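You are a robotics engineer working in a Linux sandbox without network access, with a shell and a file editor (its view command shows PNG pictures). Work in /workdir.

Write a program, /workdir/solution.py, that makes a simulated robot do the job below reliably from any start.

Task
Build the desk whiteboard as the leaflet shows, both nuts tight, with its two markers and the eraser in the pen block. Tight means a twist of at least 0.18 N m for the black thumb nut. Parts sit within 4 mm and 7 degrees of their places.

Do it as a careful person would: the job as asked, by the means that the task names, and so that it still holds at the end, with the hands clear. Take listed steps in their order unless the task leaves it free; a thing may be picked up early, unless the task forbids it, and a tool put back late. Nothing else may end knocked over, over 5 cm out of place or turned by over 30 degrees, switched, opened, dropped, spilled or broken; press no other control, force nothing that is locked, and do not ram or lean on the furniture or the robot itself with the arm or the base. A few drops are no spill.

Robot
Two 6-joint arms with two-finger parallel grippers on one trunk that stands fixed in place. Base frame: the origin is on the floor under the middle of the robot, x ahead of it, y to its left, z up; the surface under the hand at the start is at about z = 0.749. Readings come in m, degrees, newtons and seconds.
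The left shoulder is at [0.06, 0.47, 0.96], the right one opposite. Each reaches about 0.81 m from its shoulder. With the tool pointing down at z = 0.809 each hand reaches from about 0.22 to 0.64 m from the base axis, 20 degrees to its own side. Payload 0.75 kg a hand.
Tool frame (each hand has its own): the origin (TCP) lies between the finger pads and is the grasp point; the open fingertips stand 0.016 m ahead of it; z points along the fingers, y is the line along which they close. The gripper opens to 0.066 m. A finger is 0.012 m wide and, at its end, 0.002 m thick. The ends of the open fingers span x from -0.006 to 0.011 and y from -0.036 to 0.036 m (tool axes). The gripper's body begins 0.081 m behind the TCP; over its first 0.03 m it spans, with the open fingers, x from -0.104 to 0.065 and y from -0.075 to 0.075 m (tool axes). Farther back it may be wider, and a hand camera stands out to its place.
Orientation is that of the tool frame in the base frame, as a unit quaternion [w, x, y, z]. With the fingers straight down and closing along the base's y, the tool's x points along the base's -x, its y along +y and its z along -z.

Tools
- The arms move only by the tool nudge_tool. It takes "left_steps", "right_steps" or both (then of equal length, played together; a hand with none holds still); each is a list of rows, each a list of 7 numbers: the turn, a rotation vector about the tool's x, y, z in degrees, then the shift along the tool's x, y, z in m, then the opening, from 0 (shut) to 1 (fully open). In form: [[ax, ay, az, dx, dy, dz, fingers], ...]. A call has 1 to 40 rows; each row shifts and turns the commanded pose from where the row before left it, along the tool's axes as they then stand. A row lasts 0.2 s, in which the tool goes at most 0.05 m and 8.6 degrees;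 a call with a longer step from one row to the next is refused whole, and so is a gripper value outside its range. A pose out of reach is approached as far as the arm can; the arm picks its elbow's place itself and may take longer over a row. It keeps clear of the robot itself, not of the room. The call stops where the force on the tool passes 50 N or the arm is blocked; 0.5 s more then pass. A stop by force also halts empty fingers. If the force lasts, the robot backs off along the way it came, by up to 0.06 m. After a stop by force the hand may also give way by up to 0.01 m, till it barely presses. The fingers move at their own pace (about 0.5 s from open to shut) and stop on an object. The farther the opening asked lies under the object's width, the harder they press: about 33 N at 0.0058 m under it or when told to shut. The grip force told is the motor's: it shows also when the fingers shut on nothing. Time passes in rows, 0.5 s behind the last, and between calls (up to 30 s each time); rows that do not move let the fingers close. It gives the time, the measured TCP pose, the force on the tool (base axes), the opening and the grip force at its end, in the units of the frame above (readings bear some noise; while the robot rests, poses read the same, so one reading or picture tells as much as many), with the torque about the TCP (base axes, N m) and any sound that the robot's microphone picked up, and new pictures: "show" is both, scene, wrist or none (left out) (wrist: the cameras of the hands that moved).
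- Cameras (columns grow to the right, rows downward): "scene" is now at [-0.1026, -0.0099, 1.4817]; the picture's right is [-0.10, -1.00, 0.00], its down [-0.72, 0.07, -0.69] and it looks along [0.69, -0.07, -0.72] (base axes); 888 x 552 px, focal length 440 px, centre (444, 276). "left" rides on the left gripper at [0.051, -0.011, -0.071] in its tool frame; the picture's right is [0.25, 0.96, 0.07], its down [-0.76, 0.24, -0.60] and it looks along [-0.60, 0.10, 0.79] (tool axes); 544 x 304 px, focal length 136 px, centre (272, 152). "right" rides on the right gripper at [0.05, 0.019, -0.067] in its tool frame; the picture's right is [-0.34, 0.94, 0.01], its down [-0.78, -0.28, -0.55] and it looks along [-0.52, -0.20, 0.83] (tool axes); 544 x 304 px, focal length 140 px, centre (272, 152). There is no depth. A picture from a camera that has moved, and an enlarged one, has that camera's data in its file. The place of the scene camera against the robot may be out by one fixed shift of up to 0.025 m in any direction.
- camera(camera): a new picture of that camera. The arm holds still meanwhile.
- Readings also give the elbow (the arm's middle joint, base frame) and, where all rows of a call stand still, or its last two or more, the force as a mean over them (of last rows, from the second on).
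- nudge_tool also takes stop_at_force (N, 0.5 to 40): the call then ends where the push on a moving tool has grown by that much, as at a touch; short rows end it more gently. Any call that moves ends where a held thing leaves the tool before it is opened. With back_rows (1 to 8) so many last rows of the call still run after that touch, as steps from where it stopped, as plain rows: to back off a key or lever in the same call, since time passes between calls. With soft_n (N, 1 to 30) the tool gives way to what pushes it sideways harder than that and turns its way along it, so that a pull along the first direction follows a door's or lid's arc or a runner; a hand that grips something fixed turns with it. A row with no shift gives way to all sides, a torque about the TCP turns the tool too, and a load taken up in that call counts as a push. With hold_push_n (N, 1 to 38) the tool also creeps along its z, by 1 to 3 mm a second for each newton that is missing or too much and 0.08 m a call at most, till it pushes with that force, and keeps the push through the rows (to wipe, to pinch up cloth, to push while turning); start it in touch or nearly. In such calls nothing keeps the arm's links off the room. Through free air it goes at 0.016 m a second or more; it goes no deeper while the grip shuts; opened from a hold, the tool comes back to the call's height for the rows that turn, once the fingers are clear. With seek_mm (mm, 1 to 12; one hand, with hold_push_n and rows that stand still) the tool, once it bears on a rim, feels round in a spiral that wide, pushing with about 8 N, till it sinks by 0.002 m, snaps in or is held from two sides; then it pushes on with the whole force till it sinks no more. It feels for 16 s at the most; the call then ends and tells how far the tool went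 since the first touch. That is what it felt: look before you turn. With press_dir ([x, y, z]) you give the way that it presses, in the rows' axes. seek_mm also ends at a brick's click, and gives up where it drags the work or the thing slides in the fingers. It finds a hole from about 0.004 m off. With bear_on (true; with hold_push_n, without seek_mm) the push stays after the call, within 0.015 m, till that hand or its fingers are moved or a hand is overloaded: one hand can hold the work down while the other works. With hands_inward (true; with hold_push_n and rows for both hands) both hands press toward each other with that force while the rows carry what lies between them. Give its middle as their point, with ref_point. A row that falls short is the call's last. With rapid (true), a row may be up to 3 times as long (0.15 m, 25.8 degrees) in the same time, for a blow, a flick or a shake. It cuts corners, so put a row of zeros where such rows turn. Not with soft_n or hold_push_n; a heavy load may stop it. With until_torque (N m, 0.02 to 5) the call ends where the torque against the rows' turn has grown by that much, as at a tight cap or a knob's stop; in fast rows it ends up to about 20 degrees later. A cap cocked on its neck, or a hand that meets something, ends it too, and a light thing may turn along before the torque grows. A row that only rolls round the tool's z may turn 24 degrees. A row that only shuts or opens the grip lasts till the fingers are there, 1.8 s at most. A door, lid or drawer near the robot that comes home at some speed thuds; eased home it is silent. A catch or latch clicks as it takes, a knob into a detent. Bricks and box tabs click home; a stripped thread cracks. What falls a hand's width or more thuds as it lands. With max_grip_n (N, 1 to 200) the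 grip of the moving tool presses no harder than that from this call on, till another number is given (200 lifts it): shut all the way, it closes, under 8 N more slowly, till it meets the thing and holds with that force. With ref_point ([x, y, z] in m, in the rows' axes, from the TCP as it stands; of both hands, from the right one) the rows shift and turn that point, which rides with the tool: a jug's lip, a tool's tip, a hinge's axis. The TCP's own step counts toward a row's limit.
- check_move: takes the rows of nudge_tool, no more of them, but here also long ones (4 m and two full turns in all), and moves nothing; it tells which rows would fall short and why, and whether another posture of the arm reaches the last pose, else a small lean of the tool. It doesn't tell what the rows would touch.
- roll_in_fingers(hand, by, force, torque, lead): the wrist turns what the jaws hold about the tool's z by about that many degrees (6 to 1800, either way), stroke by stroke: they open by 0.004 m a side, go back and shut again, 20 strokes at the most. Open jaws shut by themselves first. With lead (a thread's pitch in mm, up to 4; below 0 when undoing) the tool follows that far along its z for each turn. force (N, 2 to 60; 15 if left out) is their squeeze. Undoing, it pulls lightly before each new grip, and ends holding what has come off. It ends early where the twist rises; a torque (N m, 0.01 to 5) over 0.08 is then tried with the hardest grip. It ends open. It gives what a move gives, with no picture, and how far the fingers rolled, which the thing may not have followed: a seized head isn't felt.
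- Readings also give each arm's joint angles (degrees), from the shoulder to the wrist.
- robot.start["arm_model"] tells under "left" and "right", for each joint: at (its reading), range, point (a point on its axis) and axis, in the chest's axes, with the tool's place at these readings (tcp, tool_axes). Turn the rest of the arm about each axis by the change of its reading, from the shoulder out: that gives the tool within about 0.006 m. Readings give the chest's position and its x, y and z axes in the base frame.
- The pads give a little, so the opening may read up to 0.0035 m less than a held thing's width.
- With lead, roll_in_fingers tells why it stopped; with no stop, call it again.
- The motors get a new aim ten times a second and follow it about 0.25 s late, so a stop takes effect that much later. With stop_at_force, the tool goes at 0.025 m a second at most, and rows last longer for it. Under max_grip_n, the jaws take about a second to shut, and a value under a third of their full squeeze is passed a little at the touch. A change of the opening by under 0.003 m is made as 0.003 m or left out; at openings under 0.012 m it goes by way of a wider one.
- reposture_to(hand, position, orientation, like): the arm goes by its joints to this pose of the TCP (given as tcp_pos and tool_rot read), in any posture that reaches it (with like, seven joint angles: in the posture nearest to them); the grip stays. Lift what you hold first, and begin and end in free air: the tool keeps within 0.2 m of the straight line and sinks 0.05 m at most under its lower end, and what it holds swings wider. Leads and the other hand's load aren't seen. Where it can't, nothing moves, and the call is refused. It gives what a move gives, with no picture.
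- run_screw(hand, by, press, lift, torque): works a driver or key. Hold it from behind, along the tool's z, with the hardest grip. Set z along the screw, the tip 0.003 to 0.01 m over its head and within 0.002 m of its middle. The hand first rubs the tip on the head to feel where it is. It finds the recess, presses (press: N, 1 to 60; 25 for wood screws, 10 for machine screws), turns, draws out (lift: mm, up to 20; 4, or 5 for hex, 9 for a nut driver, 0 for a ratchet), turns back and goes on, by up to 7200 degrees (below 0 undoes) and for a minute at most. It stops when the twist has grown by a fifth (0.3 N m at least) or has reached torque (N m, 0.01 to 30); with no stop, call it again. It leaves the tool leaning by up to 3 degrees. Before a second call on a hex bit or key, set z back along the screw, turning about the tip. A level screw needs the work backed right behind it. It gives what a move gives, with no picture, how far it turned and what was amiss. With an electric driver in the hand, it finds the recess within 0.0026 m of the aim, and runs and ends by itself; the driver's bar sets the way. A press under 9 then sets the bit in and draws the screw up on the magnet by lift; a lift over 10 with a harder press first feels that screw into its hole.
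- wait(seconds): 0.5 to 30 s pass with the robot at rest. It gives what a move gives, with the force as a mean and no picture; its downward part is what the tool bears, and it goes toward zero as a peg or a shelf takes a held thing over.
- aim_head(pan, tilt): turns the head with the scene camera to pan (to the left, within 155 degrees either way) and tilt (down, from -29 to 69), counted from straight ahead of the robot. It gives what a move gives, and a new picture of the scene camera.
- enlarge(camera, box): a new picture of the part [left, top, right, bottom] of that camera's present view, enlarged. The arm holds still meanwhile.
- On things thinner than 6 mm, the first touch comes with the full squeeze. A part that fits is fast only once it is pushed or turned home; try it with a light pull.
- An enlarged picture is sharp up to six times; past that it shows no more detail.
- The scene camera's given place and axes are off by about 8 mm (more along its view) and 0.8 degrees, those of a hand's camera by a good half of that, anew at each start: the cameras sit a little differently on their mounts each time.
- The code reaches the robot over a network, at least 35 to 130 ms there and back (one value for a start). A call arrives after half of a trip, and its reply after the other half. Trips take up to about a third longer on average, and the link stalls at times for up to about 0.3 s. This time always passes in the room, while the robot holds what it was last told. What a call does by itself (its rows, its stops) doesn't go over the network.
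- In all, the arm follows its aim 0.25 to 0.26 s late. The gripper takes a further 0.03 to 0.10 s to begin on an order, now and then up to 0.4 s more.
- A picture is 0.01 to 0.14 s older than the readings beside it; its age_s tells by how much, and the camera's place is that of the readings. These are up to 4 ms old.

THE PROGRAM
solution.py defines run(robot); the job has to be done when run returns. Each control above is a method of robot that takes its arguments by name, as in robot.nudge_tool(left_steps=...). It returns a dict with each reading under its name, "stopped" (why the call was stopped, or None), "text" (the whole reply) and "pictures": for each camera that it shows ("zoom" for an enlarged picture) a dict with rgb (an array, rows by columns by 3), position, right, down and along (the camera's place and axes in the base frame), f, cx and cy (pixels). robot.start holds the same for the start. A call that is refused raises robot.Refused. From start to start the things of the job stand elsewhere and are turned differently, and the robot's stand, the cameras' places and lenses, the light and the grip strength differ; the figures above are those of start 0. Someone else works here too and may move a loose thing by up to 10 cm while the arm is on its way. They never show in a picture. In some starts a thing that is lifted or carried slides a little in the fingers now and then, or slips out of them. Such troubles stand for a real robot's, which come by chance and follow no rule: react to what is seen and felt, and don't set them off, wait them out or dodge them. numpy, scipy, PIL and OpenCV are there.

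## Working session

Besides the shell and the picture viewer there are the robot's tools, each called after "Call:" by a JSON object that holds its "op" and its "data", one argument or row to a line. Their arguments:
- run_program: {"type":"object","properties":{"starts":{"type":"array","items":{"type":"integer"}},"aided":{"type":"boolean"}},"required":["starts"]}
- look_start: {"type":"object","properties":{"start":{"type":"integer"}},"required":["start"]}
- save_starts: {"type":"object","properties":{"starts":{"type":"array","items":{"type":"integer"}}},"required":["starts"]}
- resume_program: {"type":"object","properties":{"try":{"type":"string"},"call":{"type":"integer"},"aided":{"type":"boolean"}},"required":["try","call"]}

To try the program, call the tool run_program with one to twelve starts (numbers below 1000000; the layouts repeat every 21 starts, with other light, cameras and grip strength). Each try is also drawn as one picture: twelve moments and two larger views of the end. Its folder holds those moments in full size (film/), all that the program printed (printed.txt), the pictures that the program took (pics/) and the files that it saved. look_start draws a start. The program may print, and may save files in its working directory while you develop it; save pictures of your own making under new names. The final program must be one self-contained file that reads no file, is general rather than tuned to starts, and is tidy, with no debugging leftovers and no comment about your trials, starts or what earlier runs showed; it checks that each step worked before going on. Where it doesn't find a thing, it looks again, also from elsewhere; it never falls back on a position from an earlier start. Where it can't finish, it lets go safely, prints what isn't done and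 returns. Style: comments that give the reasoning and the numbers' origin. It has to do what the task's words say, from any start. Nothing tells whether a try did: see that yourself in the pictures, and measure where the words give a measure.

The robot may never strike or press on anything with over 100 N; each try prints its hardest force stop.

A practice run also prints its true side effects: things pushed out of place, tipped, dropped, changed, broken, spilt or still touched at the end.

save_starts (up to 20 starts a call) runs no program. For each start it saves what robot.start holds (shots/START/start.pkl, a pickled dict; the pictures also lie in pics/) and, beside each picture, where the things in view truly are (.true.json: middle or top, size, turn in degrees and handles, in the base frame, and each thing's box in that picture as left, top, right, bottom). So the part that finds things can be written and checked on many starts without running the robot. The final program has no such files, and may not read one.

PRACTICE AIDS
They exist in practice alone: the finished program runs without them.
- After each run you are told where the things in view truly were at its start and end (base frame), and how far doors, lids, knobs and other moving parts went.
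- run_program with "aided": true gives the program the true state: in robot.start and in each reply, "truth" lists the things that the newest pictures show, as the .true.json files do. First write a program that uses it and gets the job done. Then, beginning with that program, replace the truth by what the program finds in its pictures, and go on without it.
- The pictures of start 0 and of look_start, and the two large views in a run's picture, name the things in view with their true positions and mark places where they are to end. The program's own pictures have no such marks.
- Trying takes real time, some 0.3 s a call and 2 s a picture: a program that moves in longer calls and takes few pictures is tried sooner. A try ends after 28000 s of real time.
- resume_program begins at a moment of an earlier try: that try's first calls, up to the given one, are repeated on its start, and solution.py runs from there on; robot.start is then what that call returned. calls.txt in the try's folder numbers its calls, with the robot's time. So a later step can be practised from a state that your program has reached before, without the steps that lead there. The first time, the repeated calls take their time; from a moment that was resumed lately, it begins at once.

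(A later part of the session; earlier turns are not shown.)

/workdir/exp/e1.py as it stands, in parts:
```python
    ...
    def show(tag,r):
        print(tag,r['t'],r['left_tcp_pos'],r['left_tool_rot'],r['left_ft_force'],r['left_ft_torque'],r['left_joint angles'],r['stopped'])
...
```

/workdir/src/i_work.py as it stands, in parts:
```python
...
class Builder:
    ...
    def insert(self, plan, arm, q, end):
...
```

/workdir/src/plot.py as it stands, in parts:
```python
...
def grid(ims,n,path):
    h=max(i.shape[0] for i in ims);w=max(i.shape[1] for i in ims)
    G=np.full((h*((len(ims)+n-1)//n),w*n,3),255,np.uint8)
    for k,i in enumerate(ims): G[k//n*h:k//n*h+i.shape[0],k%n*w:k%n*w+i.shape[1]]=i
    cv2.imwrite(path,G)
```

Call:
{"op": "run_program", "data": {
  "starts": [5,16,8,1],
  "aided": true
}}

```text
start 5: the program ran to its end; ended at 286 s after 192 calls; force stops 0; side effects: mb rail1 is still touched; picture: runs/016_start5/film.png
truly, at the start (base frame, m): grooved post middle [0.592, 0.334, 0.859], turned 176.0 degrees; grooved post middle [0.513, 0.339, 0.859], turned 174.0 degrees; cross rail middle [0.488, 0.292, 0.768], turned 180.0 degrees; cork strip middle [0.461, -0.273, 0.768], turned -164.0 degrees; cross rail middle [0.486, 0.232, 0.768], turned 1.0 degrees; white panel middle [0.451, -0.337, 0.803], turned 176.0 degrees; top bar middle [0.497, 0.182, 0.767], turned -169.0 degrees; yellow sign middle [0.52, -0.297, 0.769], turned 175.0 degrees; pen block middle [0.316, 0.042, 0.765], turned -95.0 degrees; slim blue marker middle [0.369, 0.348, 0.81], turned 80.0 degrees; slim red marker middle [0.434, 0.344, 0.81], turned -84.0 degrees; green eraser middle [0.4, -0.131, 0.767], turned -31.0 degrees; black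 thumb nut middle [0.48, -0.228, 0.758], turned 9.0 degrees; black thumb nut middle [0.43, 0.092, 0.758], turned 130.0 degrees; framing board middle [0.471, -0.006, 0.76], turned -94.0 degrees; memo board foot middle [0.531, -0.009, 0.772], turned -94.0 degrees
truly, at the end (base frame, m): grooved post middle [0.558, -0.13, 0.875], turned -94.0 degrees; grooved post middle [0.573, 0.108, 0.875], turned 86.0 degrees; cross rail middle [0.488, 0.292, 0.768], turned 180.0 degrees; cork strip middle [0.461, -0.273, 0.768], turned -164.0 degrees; cross rail middle [0.564, -0.011, 0.953], turned -93.0 degrees; white panel middle [0.451, -0.337, 0.803], turned 176.0 degrees; top bar middle [0.497, 0.182, 0.767], turned -169.0 degrees; yellow sign middle [0.52, -0.297, 0.769], turned 175.0 degrees; pen block middle [0.316, 0.042, 0.765], turned -95.0 degrees; slim blue marker middle [0.369, 0.348, 0.81], turned 80.0 degrees; slim red marker middle [0.434, 0.344, 0.81], turned -84.0 degrees; green eraser middle [0.4, -0.131, 0.767], turned -31.0 degrees; black thumb nut middle [0.43, 0.092, 0.758], turned 130.0 degrees; memo board foot middle [0.531, -0.009, 0.772], turned -94.0 degrees; framing board middle [0.471, -0.006, 0.76], turned -94.0 degrees; whiteboard leaflet middle [0.815, 0.053, 0.874], turned -86.0 degrees

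start 16: the program ran to its end; ended at 397 s after 260 calls; force stops 0; side effects: none; picture: runs/016_start16/film.png
truly, at the start (base frame, m): grooved post middle [0.462, 0.439, 0.862], turned -82.0 degrees; grooved post middle [0.416, 0.427, 0.862], turned -174.0 degrees; cross rail middle [0.39, 0.36, 0.775], turned -171.0 degrees; cork strip middle [0.462, -0.158, 0.775], turned -174.0 degrees; cross rail middle [0.408, 0.321, 0.775], turned -174.0 degrees; white panel middle [0.469, -0.219, 0.808], turned 7.0 degrees; top bar middle [0.403, 0.281, 0.774], turned -179.0 degrees; yellow sign middle [0.365, -0.107, 0.776], turned -66.0 degrees; pen block middle [0.289, 0.112, 0.772], turned 120.0 degrees; slim blue marker middle [0.34, 0.419, 0.815], turned 137.0 degrees; slim red marker middle [0.279, 0.412, 0.815], turned -75.0 degrees; green eraser middle [0.451, -0.124, 0.774], turned -158.0 degrees; black thumb nut middle [0.366, -0.256, 0.766], turned -86.0 degrees; framing board middle [0.434, 0.096, 0.768], turned -84.0 degrees; memo board foot middle [0.49, 0.102, 0.778], turned -84.0 degrees; whiteboard leaflet middle [0.697, 0.264, 0.883], turned -85.0 degrees
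truly, at the end (base frame, m): grooved post middle [0.536, -0.007, 0.877], turned -84.0 degrees; grooved post middle [0.51, 0.219, 0.877], turned 96.0 degrees; cross rail middle [0.523, 0.106, 0.805], turned -84.0 degrees; cork strip middle [0.523, 0.106, 0.828], turned -84.0 degrees; cross rail middle [0.446, 0.331, 0.775], turned -169.0 degrees; white panel middle [0.469, -0.219, 0.808], turned 7.0 degrees; top bar middle [0.403, 0.281, 0.774], turned -179.0 degrees; yellow sign middle [0.365, -0.107, 0.776], turned -66.0 degrees; pen block middle [0.289, 0.112, 0.772], turned 120.0 degrees; slim blue marker middle [0.34, 0.419, 0.815], turned 137.0 degrees; slim red marker middle [0.279, 0.412, 0.815], turned -75.0 degrees; green eraser middle [0.451, -0.124, 0.774], turned -158.0 degrees; black thumb nut middle [0.594, -0.242, 0.766], turned -108.0 degrees; black thumb nut middle [0.366, -0.256, 0.766], turned -86.0 degrees; whiteboard leaflet middle [0.697, 0.264, 0.883], turned -85.0 degrees; memo board foot middle [0.49, 0.102, 0.778], turned -84.0 degrees

start 8: the program ran to its end; ended at 785 s after 515 calls; force stops 0; side effects: none; picture: runs/016_start8/film.png
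truly, at the start (base frame, m): grooved post middle [0.511, 0.18, 0.866], turned 174.0 degrees; grooved post middle [0.432, 0.188, 0.866], turned 174.0 degrees; cross rail middle [0.406, 0.13, 0.774], turned 163.0 degrees; cork strip middle [0.351, -0.426, 0.774], turned 174.0 degrees; cross rail middle [0.408, 0.083, 0.774], turned -9.0 degrees; white panel middle [0.344, -0.491, 0.809], turned 174.0 degrees; top bar middle [0.409, 0.022, 0.773], turned 179.0 degrees; yellow sign middle [0.33, -0.097, 0.775], turned -86.0 degrees; pen block middle [0.281, -0.123, 0.771], turned 84.0 degrees; slim blue marker middle [0.352, 0.196, 0.817], turned -72.0 degrees; slim red marker middle [0.288, 0.202, 0.817], turned 151.0 degrees; green eraser middle [0.292, -0.374, 0.773], turned -43.0 degrees; black thumb nut middle [0.514, -0.28, 0.764], turned 138.0 degrees; black thumb nut middle [0.318, -0.222, 0.764], turned -16.0 degrees; memo board foot middle [0.437, -0.164, 0.778], turned -96.0 degrees; framing board middle [0.377, -0.158, 0.766], turned -96.0 degrees
truly, at the end (base frame, m): grooved post middle [0.46, -0.287, 0.882], turned -96.0 degrees; grooved post middle [0.484, -0.047, 0.882], turned 84.0 degrees; cross rail middle [0.472, -0.166, 0.806], turned -96.0 degrees; cork strip middle [0.472, -0.166, 0.83], turned -96.0 degrees; cross rail middle [0.472, -0.167, 0.854], turned -96.0 degrees; white panel middle [0.473, -0.166, 0.914], turned 84.0 degrees; top bar middle [0.473, -0.167, 0.973], turned -96.0 degrees; yellow sign middle [0.473, -0.167, 0.987], turned -96.0 degrees; pen block middle [0.402, -0.16, 0.787], turned -96.0 degrees; slim blue marker middle [0.408, -0.104, 0.833], turned 7.0 degrees; slim red marker middle [0.404, -0.144, 0.833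], turned 67.0 degrees; green eraser middle [0.398, -0.199, 0.805], turned 85.0 degrees; black thumb nut middle [0.318, -0.222, 0.764], turned -16.0 degrees; plus key middle [0.624, 0.592, 0.764], slid to -0.0 (shut 0.0, open 0.002); equals key middle [0.617, 0.62, 0.764], slid to -0.0 (shut 0.0, open 0.002); zero key middle [0.611, 0.647, 0.764], slid to -0.0 (shut 0.0, open 0.002)
truly, parts that move: plus key slides from 0 (shut) to 2 (open) mm: -0 at the start, -0 to -0 on the way, -0 at the end; equals key slides from 0 (shut) to 2 (open) mm: -0 at the start, -0 to -0 on the way, -0 at the end; zero key slides from 0 (shut) to 2 (open) mm: -0 at the start, -0 to -0 on the way, -0 at the end

start 1: the program ran to its end; ended at 569 s after 353 calls; force stops 0; side effects: mb panel is still touched; picture: runs/016_start1/film.png
truly, at the start (base frame, m): grooved post middle [0.583, 0.321, 0.854], turned 177.0 degrees; grooved post middle [0.533, 0.315, 0.854], turned 179.0 degrees; cross rail middle [0.525, 0.256, 0.767], turned 1.0 degrees; cork strip middle [0.502, -0.267, 0.768], turned 179.0 degrees; cross rail middle [0.524, 0.212, 0.767], turned -177.0 degrees; white panel middle [0.49, -0.328, 0.801], turned 17.0 degrees; top bar middle [0.518, 0.177, 0.766], turned -174.0 degrees; yellow sign middle [0.561, -0.397, 0.76], turned 22.0 degrees; pen block middle [0.403, 0.007, 0.765], turned 100.0 degrees; slim blue marker middle [0.397, 0.318, 0.808], turned -75.0 degrees; slim red marker middle [0.458, 0.316, 0.808], turned 166.0 degrees; green eraser middle [0.588, -0.216, 0.766], turned 119.0 degrees; black thumb nut middle [0.46, -0.072, 0.758], turned 75.0 degrees; black thumb nut middle [0.471, 0.034, 0.758], turned -40.0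 degrees; framing board middle [0.508, -0.014, 0.76], turned -91.0 degrees; memo board foot middle [0.564, -0.015, 0.771], turned -91.0 degrees
truly, at the end (base frame, m): grooved post middle [0.595, -0.129, 0.869], turned -91.0 degrees; grooved post middle [0.599, 0.097, 0.869], turned 88.0 degrees; cross rail middle [0.597, -0.015, 0.843], turned -91.0 degrees; cork strip middle [0.597, -0.015, 0.82], turned -91.0 degrees; cross rail middle [0.597, -0.015, 0.797], turned 89.0 degrees; white panel middle [0.593, -0.021, 0.998], turned 89.0 degrees; top bar middle [0.519, 0.177, 0.766], turned -174.0 degrees; yellow sign middle [0.561, -0.397, 0.76], turned 22.0 degrees; pen block middle [0.403, 0.007, 0.765], turned 100.0 degrees; slim blue marker middle [0.397, 0.318, 0.808], turned -75.0 degrees; slim red marker middle [0.458, 0.316, 0.808], turned 166.0 degrees; green eraser middle [0.588, -0.216, 0.766], turned 119.0 degrees; black thumb nut middle [0.46, -0.072, 0.758], turned 75.0 degrees; black thumb nut middle [0.471, 0.034, 0.758], turned -40.0 degrees; memo board foot middle [0.564, -0.015, 0.771], turned -91.0 degrees; framing board middle [0.508, -0.014, 0.76], turned -91.0 degrees
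```

```bash
cd /workdir && cat > lg.sh <<'E'
# lg.sh RUN_startN "step name" [width]
sed -n "/===== $2/,/TRUE $2\|CRASH/p" runs/$1/out.txt | sed -E 's/^\[([0-9]+) t[0-9]+ w[0-9]+ c[0-9]+\] */\1 /; s/ +/ /g; s/\[ /[/g; s/ \]/]/g; s/([0-9]\.[0-9])[0-9]/\1/g; s/M \[[^]]*\] //' | cut -c1-${3:-170}
E
sh lg.sh 016_start5 "lower rail" | tail -24; echo; sh lg.sh 016_start16 "upper rail"; echo; sh lg.sh 016_start1 panel | tail -28
```

```text
171 fit survey held sup 0.7 386 rail 0.8 120 trim[0.6 -1.3 -0.2 0.1 0.0 -0.1]
171 slid [-0.2 -0.5 0.2 0.7 -0.9 0.2]
171 build right 3.1 end [8. 0.6] [51. 37. 87. -126. 50. -132.]
176 usual 0.7 273 rare 0.7 271 merit 65.2 63.8 [0.2 -0.0 -0.4 3.6 -0.2 0.8]
176 fit survey hover sup 0.7 475 rail 0.7 273 post 0.8 188 post 0.7 91 trim[-0.2 -0.0 -0.6 -0.0 -0.1 -0.1]
176 slid [-0.0 -0.0 0.3 -0.0 -0.2 -0.4] mates [0.0 -0.0 0.0 -0.0 -0.0 0.0] [0. 0. -0.0 0.0 0.0 0.0]
176 hover err [1.3 -0.1 -2.4 -0.4 0. 0.1] F [0. 2. 2.] gap 13.2 h 196.0 keys [2.4 -0.1 -3.5 1.0 -0.0 0.]
177 near err [0.3 -0.5 -0.2 -0.2 0.1 -0.1] F [1. 2. 4.] gap 13.2 h 177.9 keys [0.7 -0.6 -0.8 0.1 -0.6 0.]
181 usual 0.7 271 rare 0.7 272 merit 71.0 70.0 [0.2 0.0 -0.3 3.9 0.1 1.1]
181 fit survey near sup 0.7 496 rail 0.7 271 post 0.8 195 post 0.7 120 trim[-0.3 -0.3 -0.9 -0.0 -0.2 -0.1]
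181 slid [0.0 0.0 0.1 0.0 -0.0 0.0] mates [0. -0.0 0.0 -0. -0.0 -0.0] [0. -0. -0.0 -0. -0. 0.0]
182 arrive [-0.9 -2.6 0.6 0.1 -0.0 0.0] bias [-0.0 -0.1 0.3 -0.1 0.0 -0.0]
183 arrive [0.1 0.4 -4.3 -0.5 0.2 -0.0] bias [-0.0 0.0 0.2 -0.0 0.0 -0.1]
183 entry err [0.1 0.4 -4.3 -0.5 0.2 -0.0] F [-2. -4. 4.] gap 13.2 h 167.2 keys [0.2 0.3 -2.2 0.0 0.3 0.]
184 to 159 err [-0.4 1.0 2.1 1.2 0.1 0.0] F [-0. -2. 5.] gap 13.2 h 164.6 keys [-0.5 1.1 0. -0.4 1.2 -5.1]
185 to 138 err [0.6 2.6 11.7 4.1 -0.1 0.2] F [-6. -8. 8.] gap 13.2 h 161.3 keys [-0.0 2.8 0. 0.8 3.4 -16.6]
186 wiggle err [0.9 0.5 11.1 4. -0.1 -0.2] F [-8. -9. 6.] gap 13.4 h 160.3 keys [1.7 0.7 0. 0.7 1.3 -16.0]
187 wiggle err [2.2 1.1 10.9 3.9 -0.2 0.0] F [-3. -5. 7.] gap 13.4 h 160.0 keys [2.1 1.3 0. 2.3 1.9 -15.8]
188 wiggle err [0.3 1.0 10.0 4.1 -0.1 -0.0] F [-6. -7. 5.] gap 13.4 h 159.7 keys [0.4 1.2 0. 0.3 1.8 -16.7]
192 usual 0.7 247 rare 0.7 248 merit 63.0 65.9 [-0.0 0.0 -0.2 0.2 0.2 0.2]
192 fit survey stuck sup 0.8 488 rail 0.7 247 post 0.8 195 post 0.8 138 trim[-0.3 -0.4 -1.8 -0.0 -0.3 -0.2]
192 slid [0.2 -0.0 1.4 -1.2 -0.3 1.4] mates [-0.0 0.1 0.0 -0.1 0.1 -0.0] [0.0 0.0 0.0 -0.0 0.0 0.0]
192 stuck err [0.3 1.0 10.0 4.1 -0.1 -0.0] F [-6. -7. 5.] gap 13.4 h 163.4 keys [2.4 1.1 0. 1.0 2.3 -23.5]
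192 CRASH Setback('the rail does not go in') lower:1738 < insert:1752 < bring:1784 < step:1790 < main:1874 < run:1861

250 ===== upper rail
250 plan rail direct [7.5 inf] take 1.3 build [2.6 3.6] best 7.5 left [0. -34.0 18.2] z [0. -0.5 -0.8] y [1. 0. -0.]
251 pre err [-0.5 -0.3 -1.3 0.0 0.1 -0.2] F [-10. 4. 2.] gap 29.1
253 fit survey take sup 0.7 1119 rail 0.6 201 trim[-0.0 0.3 -0.4 -0.0 -0.0 -0.0]
253 moved [0.7 0.2 0.2 0.6 -0.1 -0.2]
254 near err [-0.0 0.5 0.1 0.0 0. 0.0] F [2. -0. 4.] gap 29.1
255 at err [-0.3 0.6 0.5 -0.0 0.1 -0.1] F [2. -0. 4.] gap 29.1
256 shut on 13.3 err [-0.4 0.1 0.5 -0.1 0.1 -0.] F [1. 0. 4.] gap 12.0
257 lifted err [-0.3 -0.2 -1.6 -0.0 0.1 -0.0] F [0. 0. -7.] gap 12.0
259 usual 0.6 146 rare 0.6 145 merit 28.8 29.2 [0.4 0.0 -0.0 -0.1 0.2 0.1]
259 fit survey held sup 0.7 995 rail 0.6 146 trim[-0.0 0.7 -0.1 -0.0 -0. -0.1]
259 slid [0.4 -0.0 0.4 -0.8 -0.1 0.4]
259 build left 1.9 end [16. 0.] [-33. 44. 38. -24. 80. 51.]
260 !! nudge_tool ['stopped in row 6 (left hand): the held thing left the tool; the commanded pose is now the measured one']
260 CRASH Setback('the left arm was stopped: stopped in row 6 (left hand): the held thing left the tool; the commanded pose is now the measured one') send:914 < follow:92

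326 fit survey over sup 0.7 1171 panel 0.9 231 trim[0.9 0.1 -0.5 -0.0 -0.0 -0.0] trim[-0.3 0.3 0.2 -0.0 -0.0 -0.0]
327 near err [-0.1 0.8 -0.0 -0.1 0.0 0.0] F [-9. 6. 1.] gap 21.1
328 at err [0.1 0.8 -0.0 -0.1 0.1 -0.2] F [-11. 8. 0.] gap 21.1
329 shut on 5.7 err [1.0 0.1 0.1 -0.1 0.0 0.1] F [-7. 5. 1.] gap 4.7
332 open err [-0.0 0.0 -0.2 0.0 0.0 0.0] F [-1. 0. -2.] gap 19.5
336 usual 0.9 226 rare 0.9 227 merit 78.0 78.2 [0.1 0.0 0.1 0.0 -0. 0.0]
336 fit survey held sup 0.8 836 panel 0.9 226 trim[1.2 0.0 -0.6 -0.0 -0.1 -0.1]
336 slid [0.0 -0.5 0.5 -0.0 0.0 0.2]
336 build left 7.0 end [32. 0.] [-21. 60. 28. -89. 71. 87.]
341 usual 0.5 310 rare 0.7 309 merit 42.2 77.6 [-1.6 2.6 -8.5 0.3 -0.2 2.3]
341 fit survey hover sup 0.7 716 panel 0.7 309 post 0.7 168 post 0.8 166 trim[0.2 0.6 0.1 0.0 -0.1 0.0]
341 slid [-4.4 -0.2 -8.6 0.2 -0.3 2.3] mates [0. 0. 0.0 0.0 -0. -0.0] [0.0 0.0 0.0 -0. -0. -0.0]
341 hover err [2.7 0.2 -1.6 0.0 -0.0 0.1] F [-12. 2. 0.] gap 4.7 h 134.1 keys [6.6 9.2 -1.1 6.2 9.2 0.]
342 near err [0.9 0.3 -2.5 0.0 0.0 -0.1] F [7. -2. 3.] gap 4.7 h 107.7 keys [0.8 0.4 0. 0.3 0.4 -0.3]
345 usual 0.7 306 rare 0.8 297 merit 70.4 81.8 [3.3 0.9 3.8 0.4 -0.0 -0.7]
345 fit survey near sup 0.7 900 panel 0.8 297 post 0.7 172 post 0.8 152 trim[1.3 0.1 0.2 0. -0.1 0.1]
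345 slid [3.7 1.1 3.5 0.3 0.1 -0.8] mates [0. -0.0 0.0 -0.0 -0.0 -0.] [0. 0.0 0.0 0.0 -0.0 -0.0]
346 arrive [0.0 0.8 1.6 -0.0 -0.0 0.0] bias [0.1 0.6 -0.7 0.1 0.1 -0.4]
346 entry err [0.0 0.8 1.6 -0.0 -0.0 0.0] F [-4. 1. 2.] gap 4.7 h 105.1 keys [0.0 0.6 -0.3 0.2 0.6 0.]
347 to 91 err [0.1 0.2 9.1 -0.6 -0.3 -0.0] F [-1. 1. 5.] gap 4.7 h 102.5 keys [0.7 -0.8 -2.5 0.6 -0.7 0.]
348 wiggle err [0.7 -0.0 8.7 -0.6 -0.3 0.1] F [26. -10. -2.] gap 4.7 h 102.0 keys [1.1 -1. -2.4 1.7 -0.9 0.]
349 wiggle err [-0.1 -0.1 7.6 -0.6 -0.4 0.1] F [28. -11. -1.] gap 4.7 h 101.1 keys [0.5 -1.2 -2.5 0.9 -1.1 0.]
350 wiggle err [-0.8 0.2 7.9 -0.4 -0.4 0.2] F [28. -10. -2.] gap 4.7 h 100.7 keys [-0.2 -0.5 -1.8 0.5 -0.5 0.]
353 usual 0.9 299 rare 0.9 299 merit 93.0 93.5 [0.1 0.0 0.3 0.0 -0.0 -0.0]
353 fit survey stuck sup 0.7 938 panel 0.9 299 post 0.7 174 post 0.7 146 trim[0.4 0.5 0.2 0.1 -0.4 -0.1]
353 slid [1.4 -1.3 5.3 -0.3 -0.3 -0.8] mates [0.0 -0.0 0.0 -0.0 0.0 -0.0] [0.0 0.0 0.0 0.5 0.1 -0.1]
353 stuck err [-0.8 0.2 7.9 -0.4 -0.4 0.1] F [28. -10. -2.] gap 4.7 h 99.7 keys [-3.5 -4.9 -2.4 -2.9 -4.9 0.]
353 CRASH Setback('the panel does not go in') lower:1738 < insert:1752 < bring:1784 < step:1790 < main:1874 < run:1861
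```

```bash
cd /workdir && ls runs/016_start5/pics | grep png | tail -9 | tr '\n' ' '; ls runs/016_start1/pics | grep png | tail -9 | tr '\n' ' '; cat > show.py <<'E'
import sys,cv2,glob,os,numpy as np
sys.path.insert(0,'/workdir/src');from plot import grid
# show.py COLS WIDTH pattern[@x0,y0,x1,y1] ...
n,w=int(sys.argv[1]),int(sys.argv[2]);I=[]
for a in sys.argv[3:]:
    a,_,c=a.partition('@')
    for f in sorted(glob.glob(a if a[0] in '/v' else '/workdir/runs/'+a)):
        if f.endswith('json'): continue
        i=cv2.imread(f)
        if c: x0,y0,x1,y1=map(int,c.split(','));i=i[y0:y1,x0:x1]
        if f.endswith('png'): i=(255*(i/255.)**.7).astype(np.uint8)
        I.append(cv2.resize(i,(w,int(w*i.shape[0]/i.shape[1])),interpolation=cv2.INTER_AREA if w<i.shape[1] else cv2.INTER_CUBIC))
if os.path.exists('/workdir/v/p.png'): os.remove('/workdir/v/p.png')
grid(I,n,'/workdir/v/p.png')
E
python3 show.py 1 1200 '016_start5/fit/0192*' '016_start1/fit/0353*'
```

```text
206_zoom.png 208_right.png 209_zoom.png 210_zoom.png 211_zoom.png 220_right.png 221_zoom.png 222_zoom.png 223_zoom.png 383_left.png 384_zoom.png 385_zoom.png 387_left.png 388_zoom.png 389_zoom.png 395_left.png 396_zoom.png 397_zoom.png 
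```

View /workdir/v/p.png

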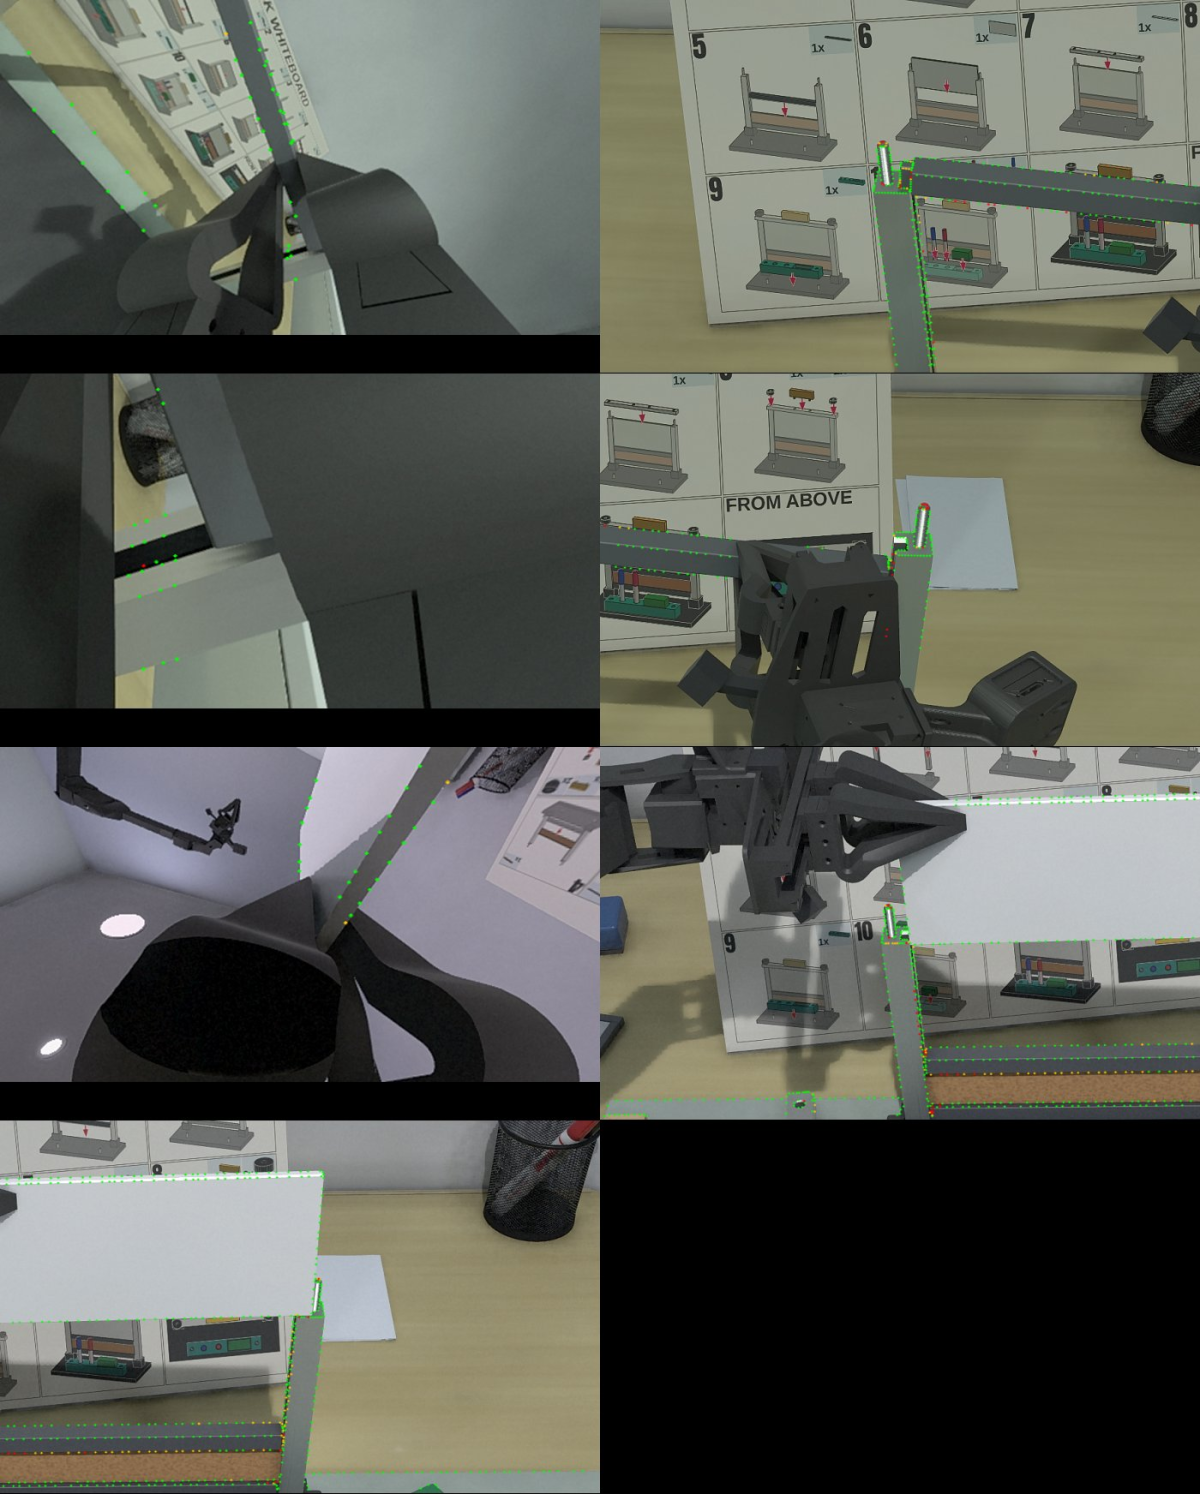

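```bash
cd /workdir && python3 show.py 3 460 '016_start5/pics/221_zoom.png@380,190,500,320' '016_start5/pics/223_zoom.png@390,180,510,310' '016_start5/pics/209_zoom.png@380,210,500,340' '016_start5/pics/210_zoom.png' '016_start5/pics/205_zoom.png' '016_start5/pics/222_zoom.png'; grep -c wiggle runs/016_*/out.txt; grep -h TRUE runs/016_*/out.txt | cut -c22-
```

```text
runs/016_start1/out.txt:9
runs/016_start16/out.txt:7
runs/016_start5/out.txt:3
runs/016_start8/out.txt:2
 TRUE left post [ 29.42 126.86 124.65] z [ 15.27 234.02] tilt 0 mine [ 34.95 119.94 124.71]
 TRUE right post [  32.18 -112.11  124.65] z [ 15.27 234.02] tilt 0 mine [  34.8  -119.79  124.98]
 TRUE lower rail [30.32  5.77 48.19] z [41.82 55.62] tilt 0 mine [34.34 -0.74 37.52]
 TRUE cork [31.35  6.86 72.61] z [55.62 90.66] tilt 0 mine [34.04 -0.16 75.32]
 TRUE upper rail [30.29  6.83 97.04] z [ 90.66 104.47] tilt 180 mine [35.37 -0.9  97.57]
 TRUE left post [ 34.49 120.58 125.82] z [ 17.04 234.6 ] tilt 0 mine [ 34.44 119.83 124.47]
 TRUE right post [  35.04 -119.68  125.82] z [ 17.04 234.6 ] tilt 0 mine [  34.39 -119.96  124.86]
 TRUE lower rail [35.7  -0.72 49.78] z [42.39 57.17] tilt 180 mine [34.91  0.15 49.62]
 TRUE cork [34.77  0.45 74.07] z [57.17 92.03] tilt 180 mine [34.74 -0.1  72.46]
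 TRUE left post [ 33.24 117.95 125.2 ] z [ 16.26 234.14] tilt 0 mine [ 34.37 119.54 124.59]
 TRUE right post [  32.54 -121.6   125.2 ] z [ 16.26 234.14] tilt 0 mine [  34.28 -120.6   124.28]
 TRUE left post [ 33.6  122.58 125.24] z [ 16.01 234.46] tilt 0 mine [ 34.75 120.02 124.2 ]
 TRUE right post [  35.06 -118.1   125.24] z [ 16.01 234.46] tilt 0 mine [  34.83 -119.8   124.52]
 TRUE lower rail [34.27  2.74 49.08] z [42.07 56.1 ] tilt 180 mine [34.81 -0.08 49.69]
 TRUE cork [34.17  3.73 73.13] z [56.1  91.17] tilt 0 mine [34.87  0.2  72.76]
 TRUE upper rail [34.27  2.74 98.18] z [ 91.17 105.2 ] tilt 180 mine [34.67  0.71 97.97]
 TRUE panel [ 34.95   5.83 157.3 ] z [104.19 209.41] tilt 0 mine [ 33.49   0.31 159.78]
 TRUE bar [ 35.73   7.93 216.42] z [210.41 222.43] tilt 0 mine [ 35.98   1.68 217.26]
 TRUE sign [ 36.05   4.94 230.45] z [212.41 248.49] tilt 0 mine [ 37.38   1.78 230.07]
 TRUE block [-36.11   1.29  30.04] z [16.01 44.07] tilt 0 mine [-35.96  -0.26  30.34]
 TRUE eraser [-36.06 -37.    48.08] z [32.05 64.11] tilt 0 mine [-35.55 -38.94  48.24]
 TRUE blue marker [-36.08  57.72  76.14] z [ 20.02 132.25] tilt 0 mine [-35.6   56.03  75.25]
 TRUE red marker [-35.92  18.44  76.14] z [ 20.02 132.25] tilt 0 mine [-35.65  16.67  75.69]
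```

View /workdir/v/p.png

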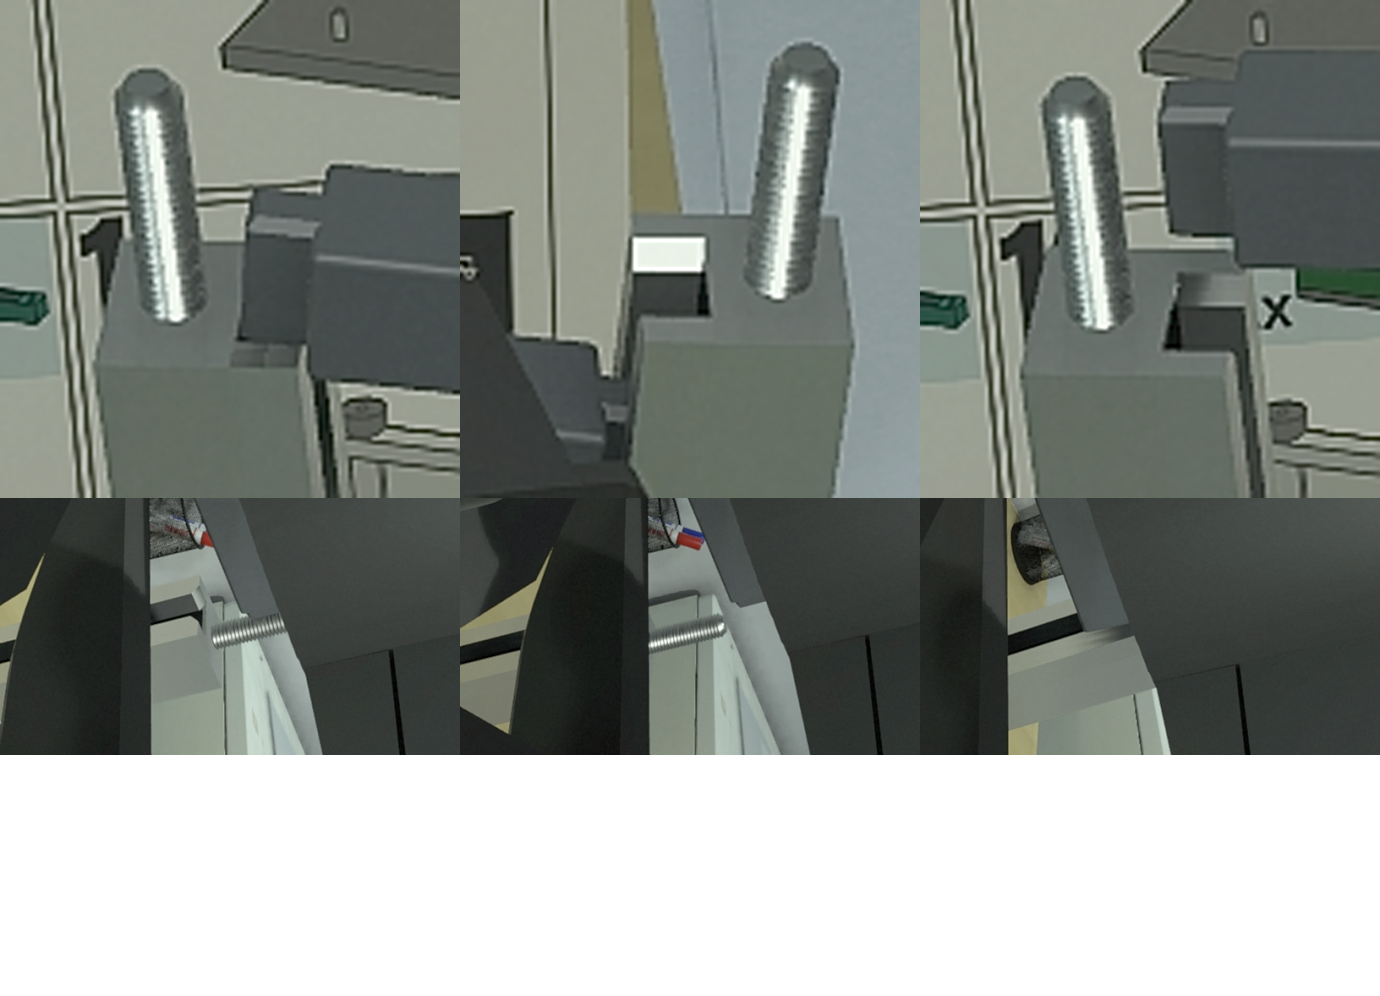

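```bash
cd /workdir && for r in 16 1 8; do echo "#### $r"; grep -E "=====|entry| to -?[0-9]+ err|wiggle|pressed|  seated" runs/016_start$r/out.txt | sed -E 's/^\[([0-9]+) t[0-9]+ w[0-9]+ c[0-9]+\] */\1 /; s/ +/ /g; s/\[ /[/g; s/ \]/]/g; s/([0-9]\.[0-9])[0-9]/\1/g; s/[MF] \[[^]]*\] //g;s/ err//' | awk '/entry/{print;next}{sub(/ h .*/,"");print}' | head -$([ $r = 8 ] && echo 0 || echo 48); done
```

```text
#### 16
76 ===== left post
97 entry [-0.2 -0.2 1.0 0.0 0.0 0.1] gap 16.2 h 28.6 keys [-0.3 -0.1 0.]
98 to 16 [-0.2 -0.3 0.3 0.0 -0.1 0.1] gap 16.2
99 to 0 [0.0 -0.6 0.4 0.1 -0.0 0.0] gap 16.2
100 pressed [1.7 -1.8 7.8 -0.5 -0.7 0.0] gap 16.2
105 seated [-0.0 0. -0.1 0.1 -0.2 0.2]
105 ===== right post
126 entry [0.7 -0.0 0.0 0. 0.0 -0.1] gap 16.2 h 27.7 keys [0.6 -0.1 0.]
127 to 16 [-0.0 -0.4 1.1 -0.1 -0. -0.1] gap 16.2
128 to 0 [-0.2 -0.3 0.4 -0.0 -0.0 -0.0] gap 16.2
129 pressed [0.5 -1.7 8.2 -0.9 -0.2 0.1] gap 16.4
134 seated [-0.0 0.0 0.2 0.0 -0.3 0.1]
134 ===== lower rail
174 entry [0.3 -0.5 0.4 -0.1 0.0 0.1] gap 12.3 h 164.0 keys [-0.1 -0.5 -0.5 0.4 -0.5 0.]
175 to 151 [-0.1 -0.1 2.4 0.1 -0.2 0.1] gap 12.3
176 to 130 [-0.6 0.2 0.1 -0.1 0.0 0.2] gap 12.3
177 to 100 [-1.5 1.3 0. -0.1 -0.0 0.4] gap 12.3
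178 to 70 [-0.4 0.7 1.0 0.2 0.0 -0.0] gap 12.9
181 to 40 [-0.2 2.6 12.8 0.8 -0.9 0.1] gap 13.9
182 wiggle [0.4 -0.1 2.6 0.1 -0.0 -0.0] gap 14.4
185 to 24 [0.0 2.5 5.1 0.8 -0.1 -0.0] gap 16.1
186 wiggle [0.0 1.3 4.1 0.4 -0.1 -0.0] gap 16.1
187 wiggle [-0.0 -0.1 2.9 0.2 -0.1 -0.2] gap 16.0
194 seated [0.1 0.2 0.6 0.1 -0.9 0.0]
194 ===== cork
230 entry [-0.6 0.2 -2.8 0.2 0.0 0.1] gap 31.9 h 147.7 keys [-0.8 0.4 0. -0.1 0.4 -1.]
231 to 138 [-0.6 -1.5 4.7 -1.2 -0.0 -0.1] gap 31.9
232 wiggle [0.1 -0.8 4.0 -1.2 -0.1 -0.0] gap 31.9
233 wiggle [0.1 -1.1 -0.0 0.0 -0.0 -0.4] gap 31.9
234 to 117 [1.5 0.2 8.4 -0.9 -0.8 -0.1] gap 31.9
235 wiggle [2.2 0.8 4.4 -1.3 -0.2 0.3] gap 31.9
236 wiggle [2.0 0.4 1.9 -0.4 -0.0 0.1] gap 32.1
237 to 87 [1.0 0.6 2.6 -0.0 -0.0 0.0] gap 32.1
238 to 57 [0.6 -0.6 1.9 -0.1 -0.2 -0.1] gap 32.6
241 to 27 [-0.1 -1.7 0.7 0.1 -0.0 -0.2] gap 32.2
244 to 24 [-0.4 -2.1 0.9 0.1 -0.0 -0.5] gap 32.1
250 seated [0.0 -0.0 -0.8 0. -0.1 0.0]
250 ===== upper rail
#### 1
76 ===== left post
94 entry [0.2 0.2 -1.5 -0.0 0.1 -0.0] gap 16.1 h 25.9 keys [-0.0 0.1 0.]
95 to 15 [0.7 0.6 0.7 -0.0 0.0 -0.0] gap 16.1
96 to 0 [0.9 0.6 0.8 -0.0 -0.0 0.1] gap 16.1
97 pressed [0.9 -0.6 8.4 0.3 -0.6 -0.4] gap 16.1
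102 seated [-0.0 0.0 0.1 0.0 -0.0 0.0]
102 ===== right post
138 entry [0.0 0.3 -1.1 -0.1 0.0 -0.0] gap 16.1 h 26.3 keys [-0.1 0.0 0.]
139 to 15 [-0.4 -0.2 0.9 -0.0 0.1 -0.0] gap 16.1
140 to 0 [0.0 -0.1 0.7 -0.1 0.0 0.0] gap 16.1
141 pressed [0.6 1.5 8.5 -0.4 -0.7 -0.0] gap 16.1
146 seated [-0.0 0.0 0.3 -0.0 -0.1 -0.1]
146 ===== lower rail
187 entry [-0.3 -0.3 -0.4 0.0 -0. -0.0] gap 12.1 h 162.2 keys [-0.2 -0.3 0. -0.4 -0.3 -0.2]
188 to 151 [1.0 0.3 -0.2 -0.1 -0.0 -0.1] gap 12.1
189 to 130 [0.3 -0.2 -0.3 -0.1 -0.0 -0.0] gap 12.1
190 to 100 [1.0 0.0 -1.3 -0.1 -0.0 0.0] gap 12.1
191 to 70 [0.2 -1.2 -1.1 -0.1 -0.1 -0.0] gap 13.0
194 to 40 [2.1 0.6 9.6 0.4 -1.0 -0.1] gap 13.6
195 wiggle [0.7 -0.2 0.3 -0.0 -0.0 -0.0] gap 13.9
198 to 16 [0.2 3.3 10.6 0.1 -1.1 0.3] gap 14.9
199 wiggle [-0.5 1.4 1.4 0.0 -0.3 0.3] gap 15.5
205 seated [-0.2 -0.5 -10.9 0.0 -2.7 -0.0]
205 ===== cork
244 entry [0.4 0.3 -2.1 0.1 -0.0 -0.0] gap 31.6 h 147.3 keys [0.5 0.3 0. 0.3 0.3 -0.4]
245 to 137 [0.1 -0.1 3.7 -1.3 0.3 -0.1] gap 31.6
246 to 116 [1.9 0.0 15.9 -4.4 0.1 0.5] gap 31.9
247 wiggle [1.5 -1.6 15.6 -4.2 0.1 0.1] gap 31.9
248 wiggle [1.3 -0.4 16.0 -3.9 0.0 0.2] gap 31.9
249 wiggle [3.0 2.2 3.0 -0.3 -0.1 0.3] gap 31.9
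250 to 86 [2.9 2.1 1.4 0.0 -0.2 0.3] gap 31.9
251 to 56 [1.0 1.3 3.4 0.2 -0.5 -0.0] gap 32.5
254 to 26 [-1.0 -0.9 1.5 0.0 -0.3 -0.2] gap 32.5
257 to 16 [-1.6 -1.8 0.7 0.2 -0.2 -0.2] gap 32.2
263 seated [0.0 -0.1 1.6 -0.2 -2.9 -0.0]
263 ===== upper rail
301 entry [0.4 -0.0 0.0 -0.2 -0.1 0.0] gap 12.4 h 116.7 keys [0.3 -0.0 -0.7 0.5 -0.0 0.]
302 to 104 [-0.4 0.2 -0.0 -0.1 -0.1 0.1] gap 12.4
303 to 83 [-1.2 5.3 12.9 -0.9 -1.8 0.3] gap 12.4
304 wiggle [1.2 -0.4 0.8 0.0 0.0 -0.1] gap 12.4
305 to 53 [0.1 -0.7 -0.0 0.0 0.0 -0.0] gap 12.4
306 to 24 [0.8 -0.1 -0.0 0.0 -0.0 -0.0] gap 12.4
310 seated [0.5 -0.8 -0.2 -0.2 -0.7 -0.0]
310 ===== panel
346 entry [0.0 0.8 1.6 -0.0 -0.0 0.0] gap 4.7 h 105.1 keys [0.0 0.6 -0.3 0.2 0.6 0.]
347 to 91 [0.1 0.2 9.1 -0.6 -0.3 -0.0] gap 4.7
348 wiggle [0.7 -0.0 8.7 -0.6 -0.3 0.1] gap 4.7
349 wiggle [-0.1 -0.1 7.6 -0.6 -0.4 0.1] gap 4.7
#### 8
```

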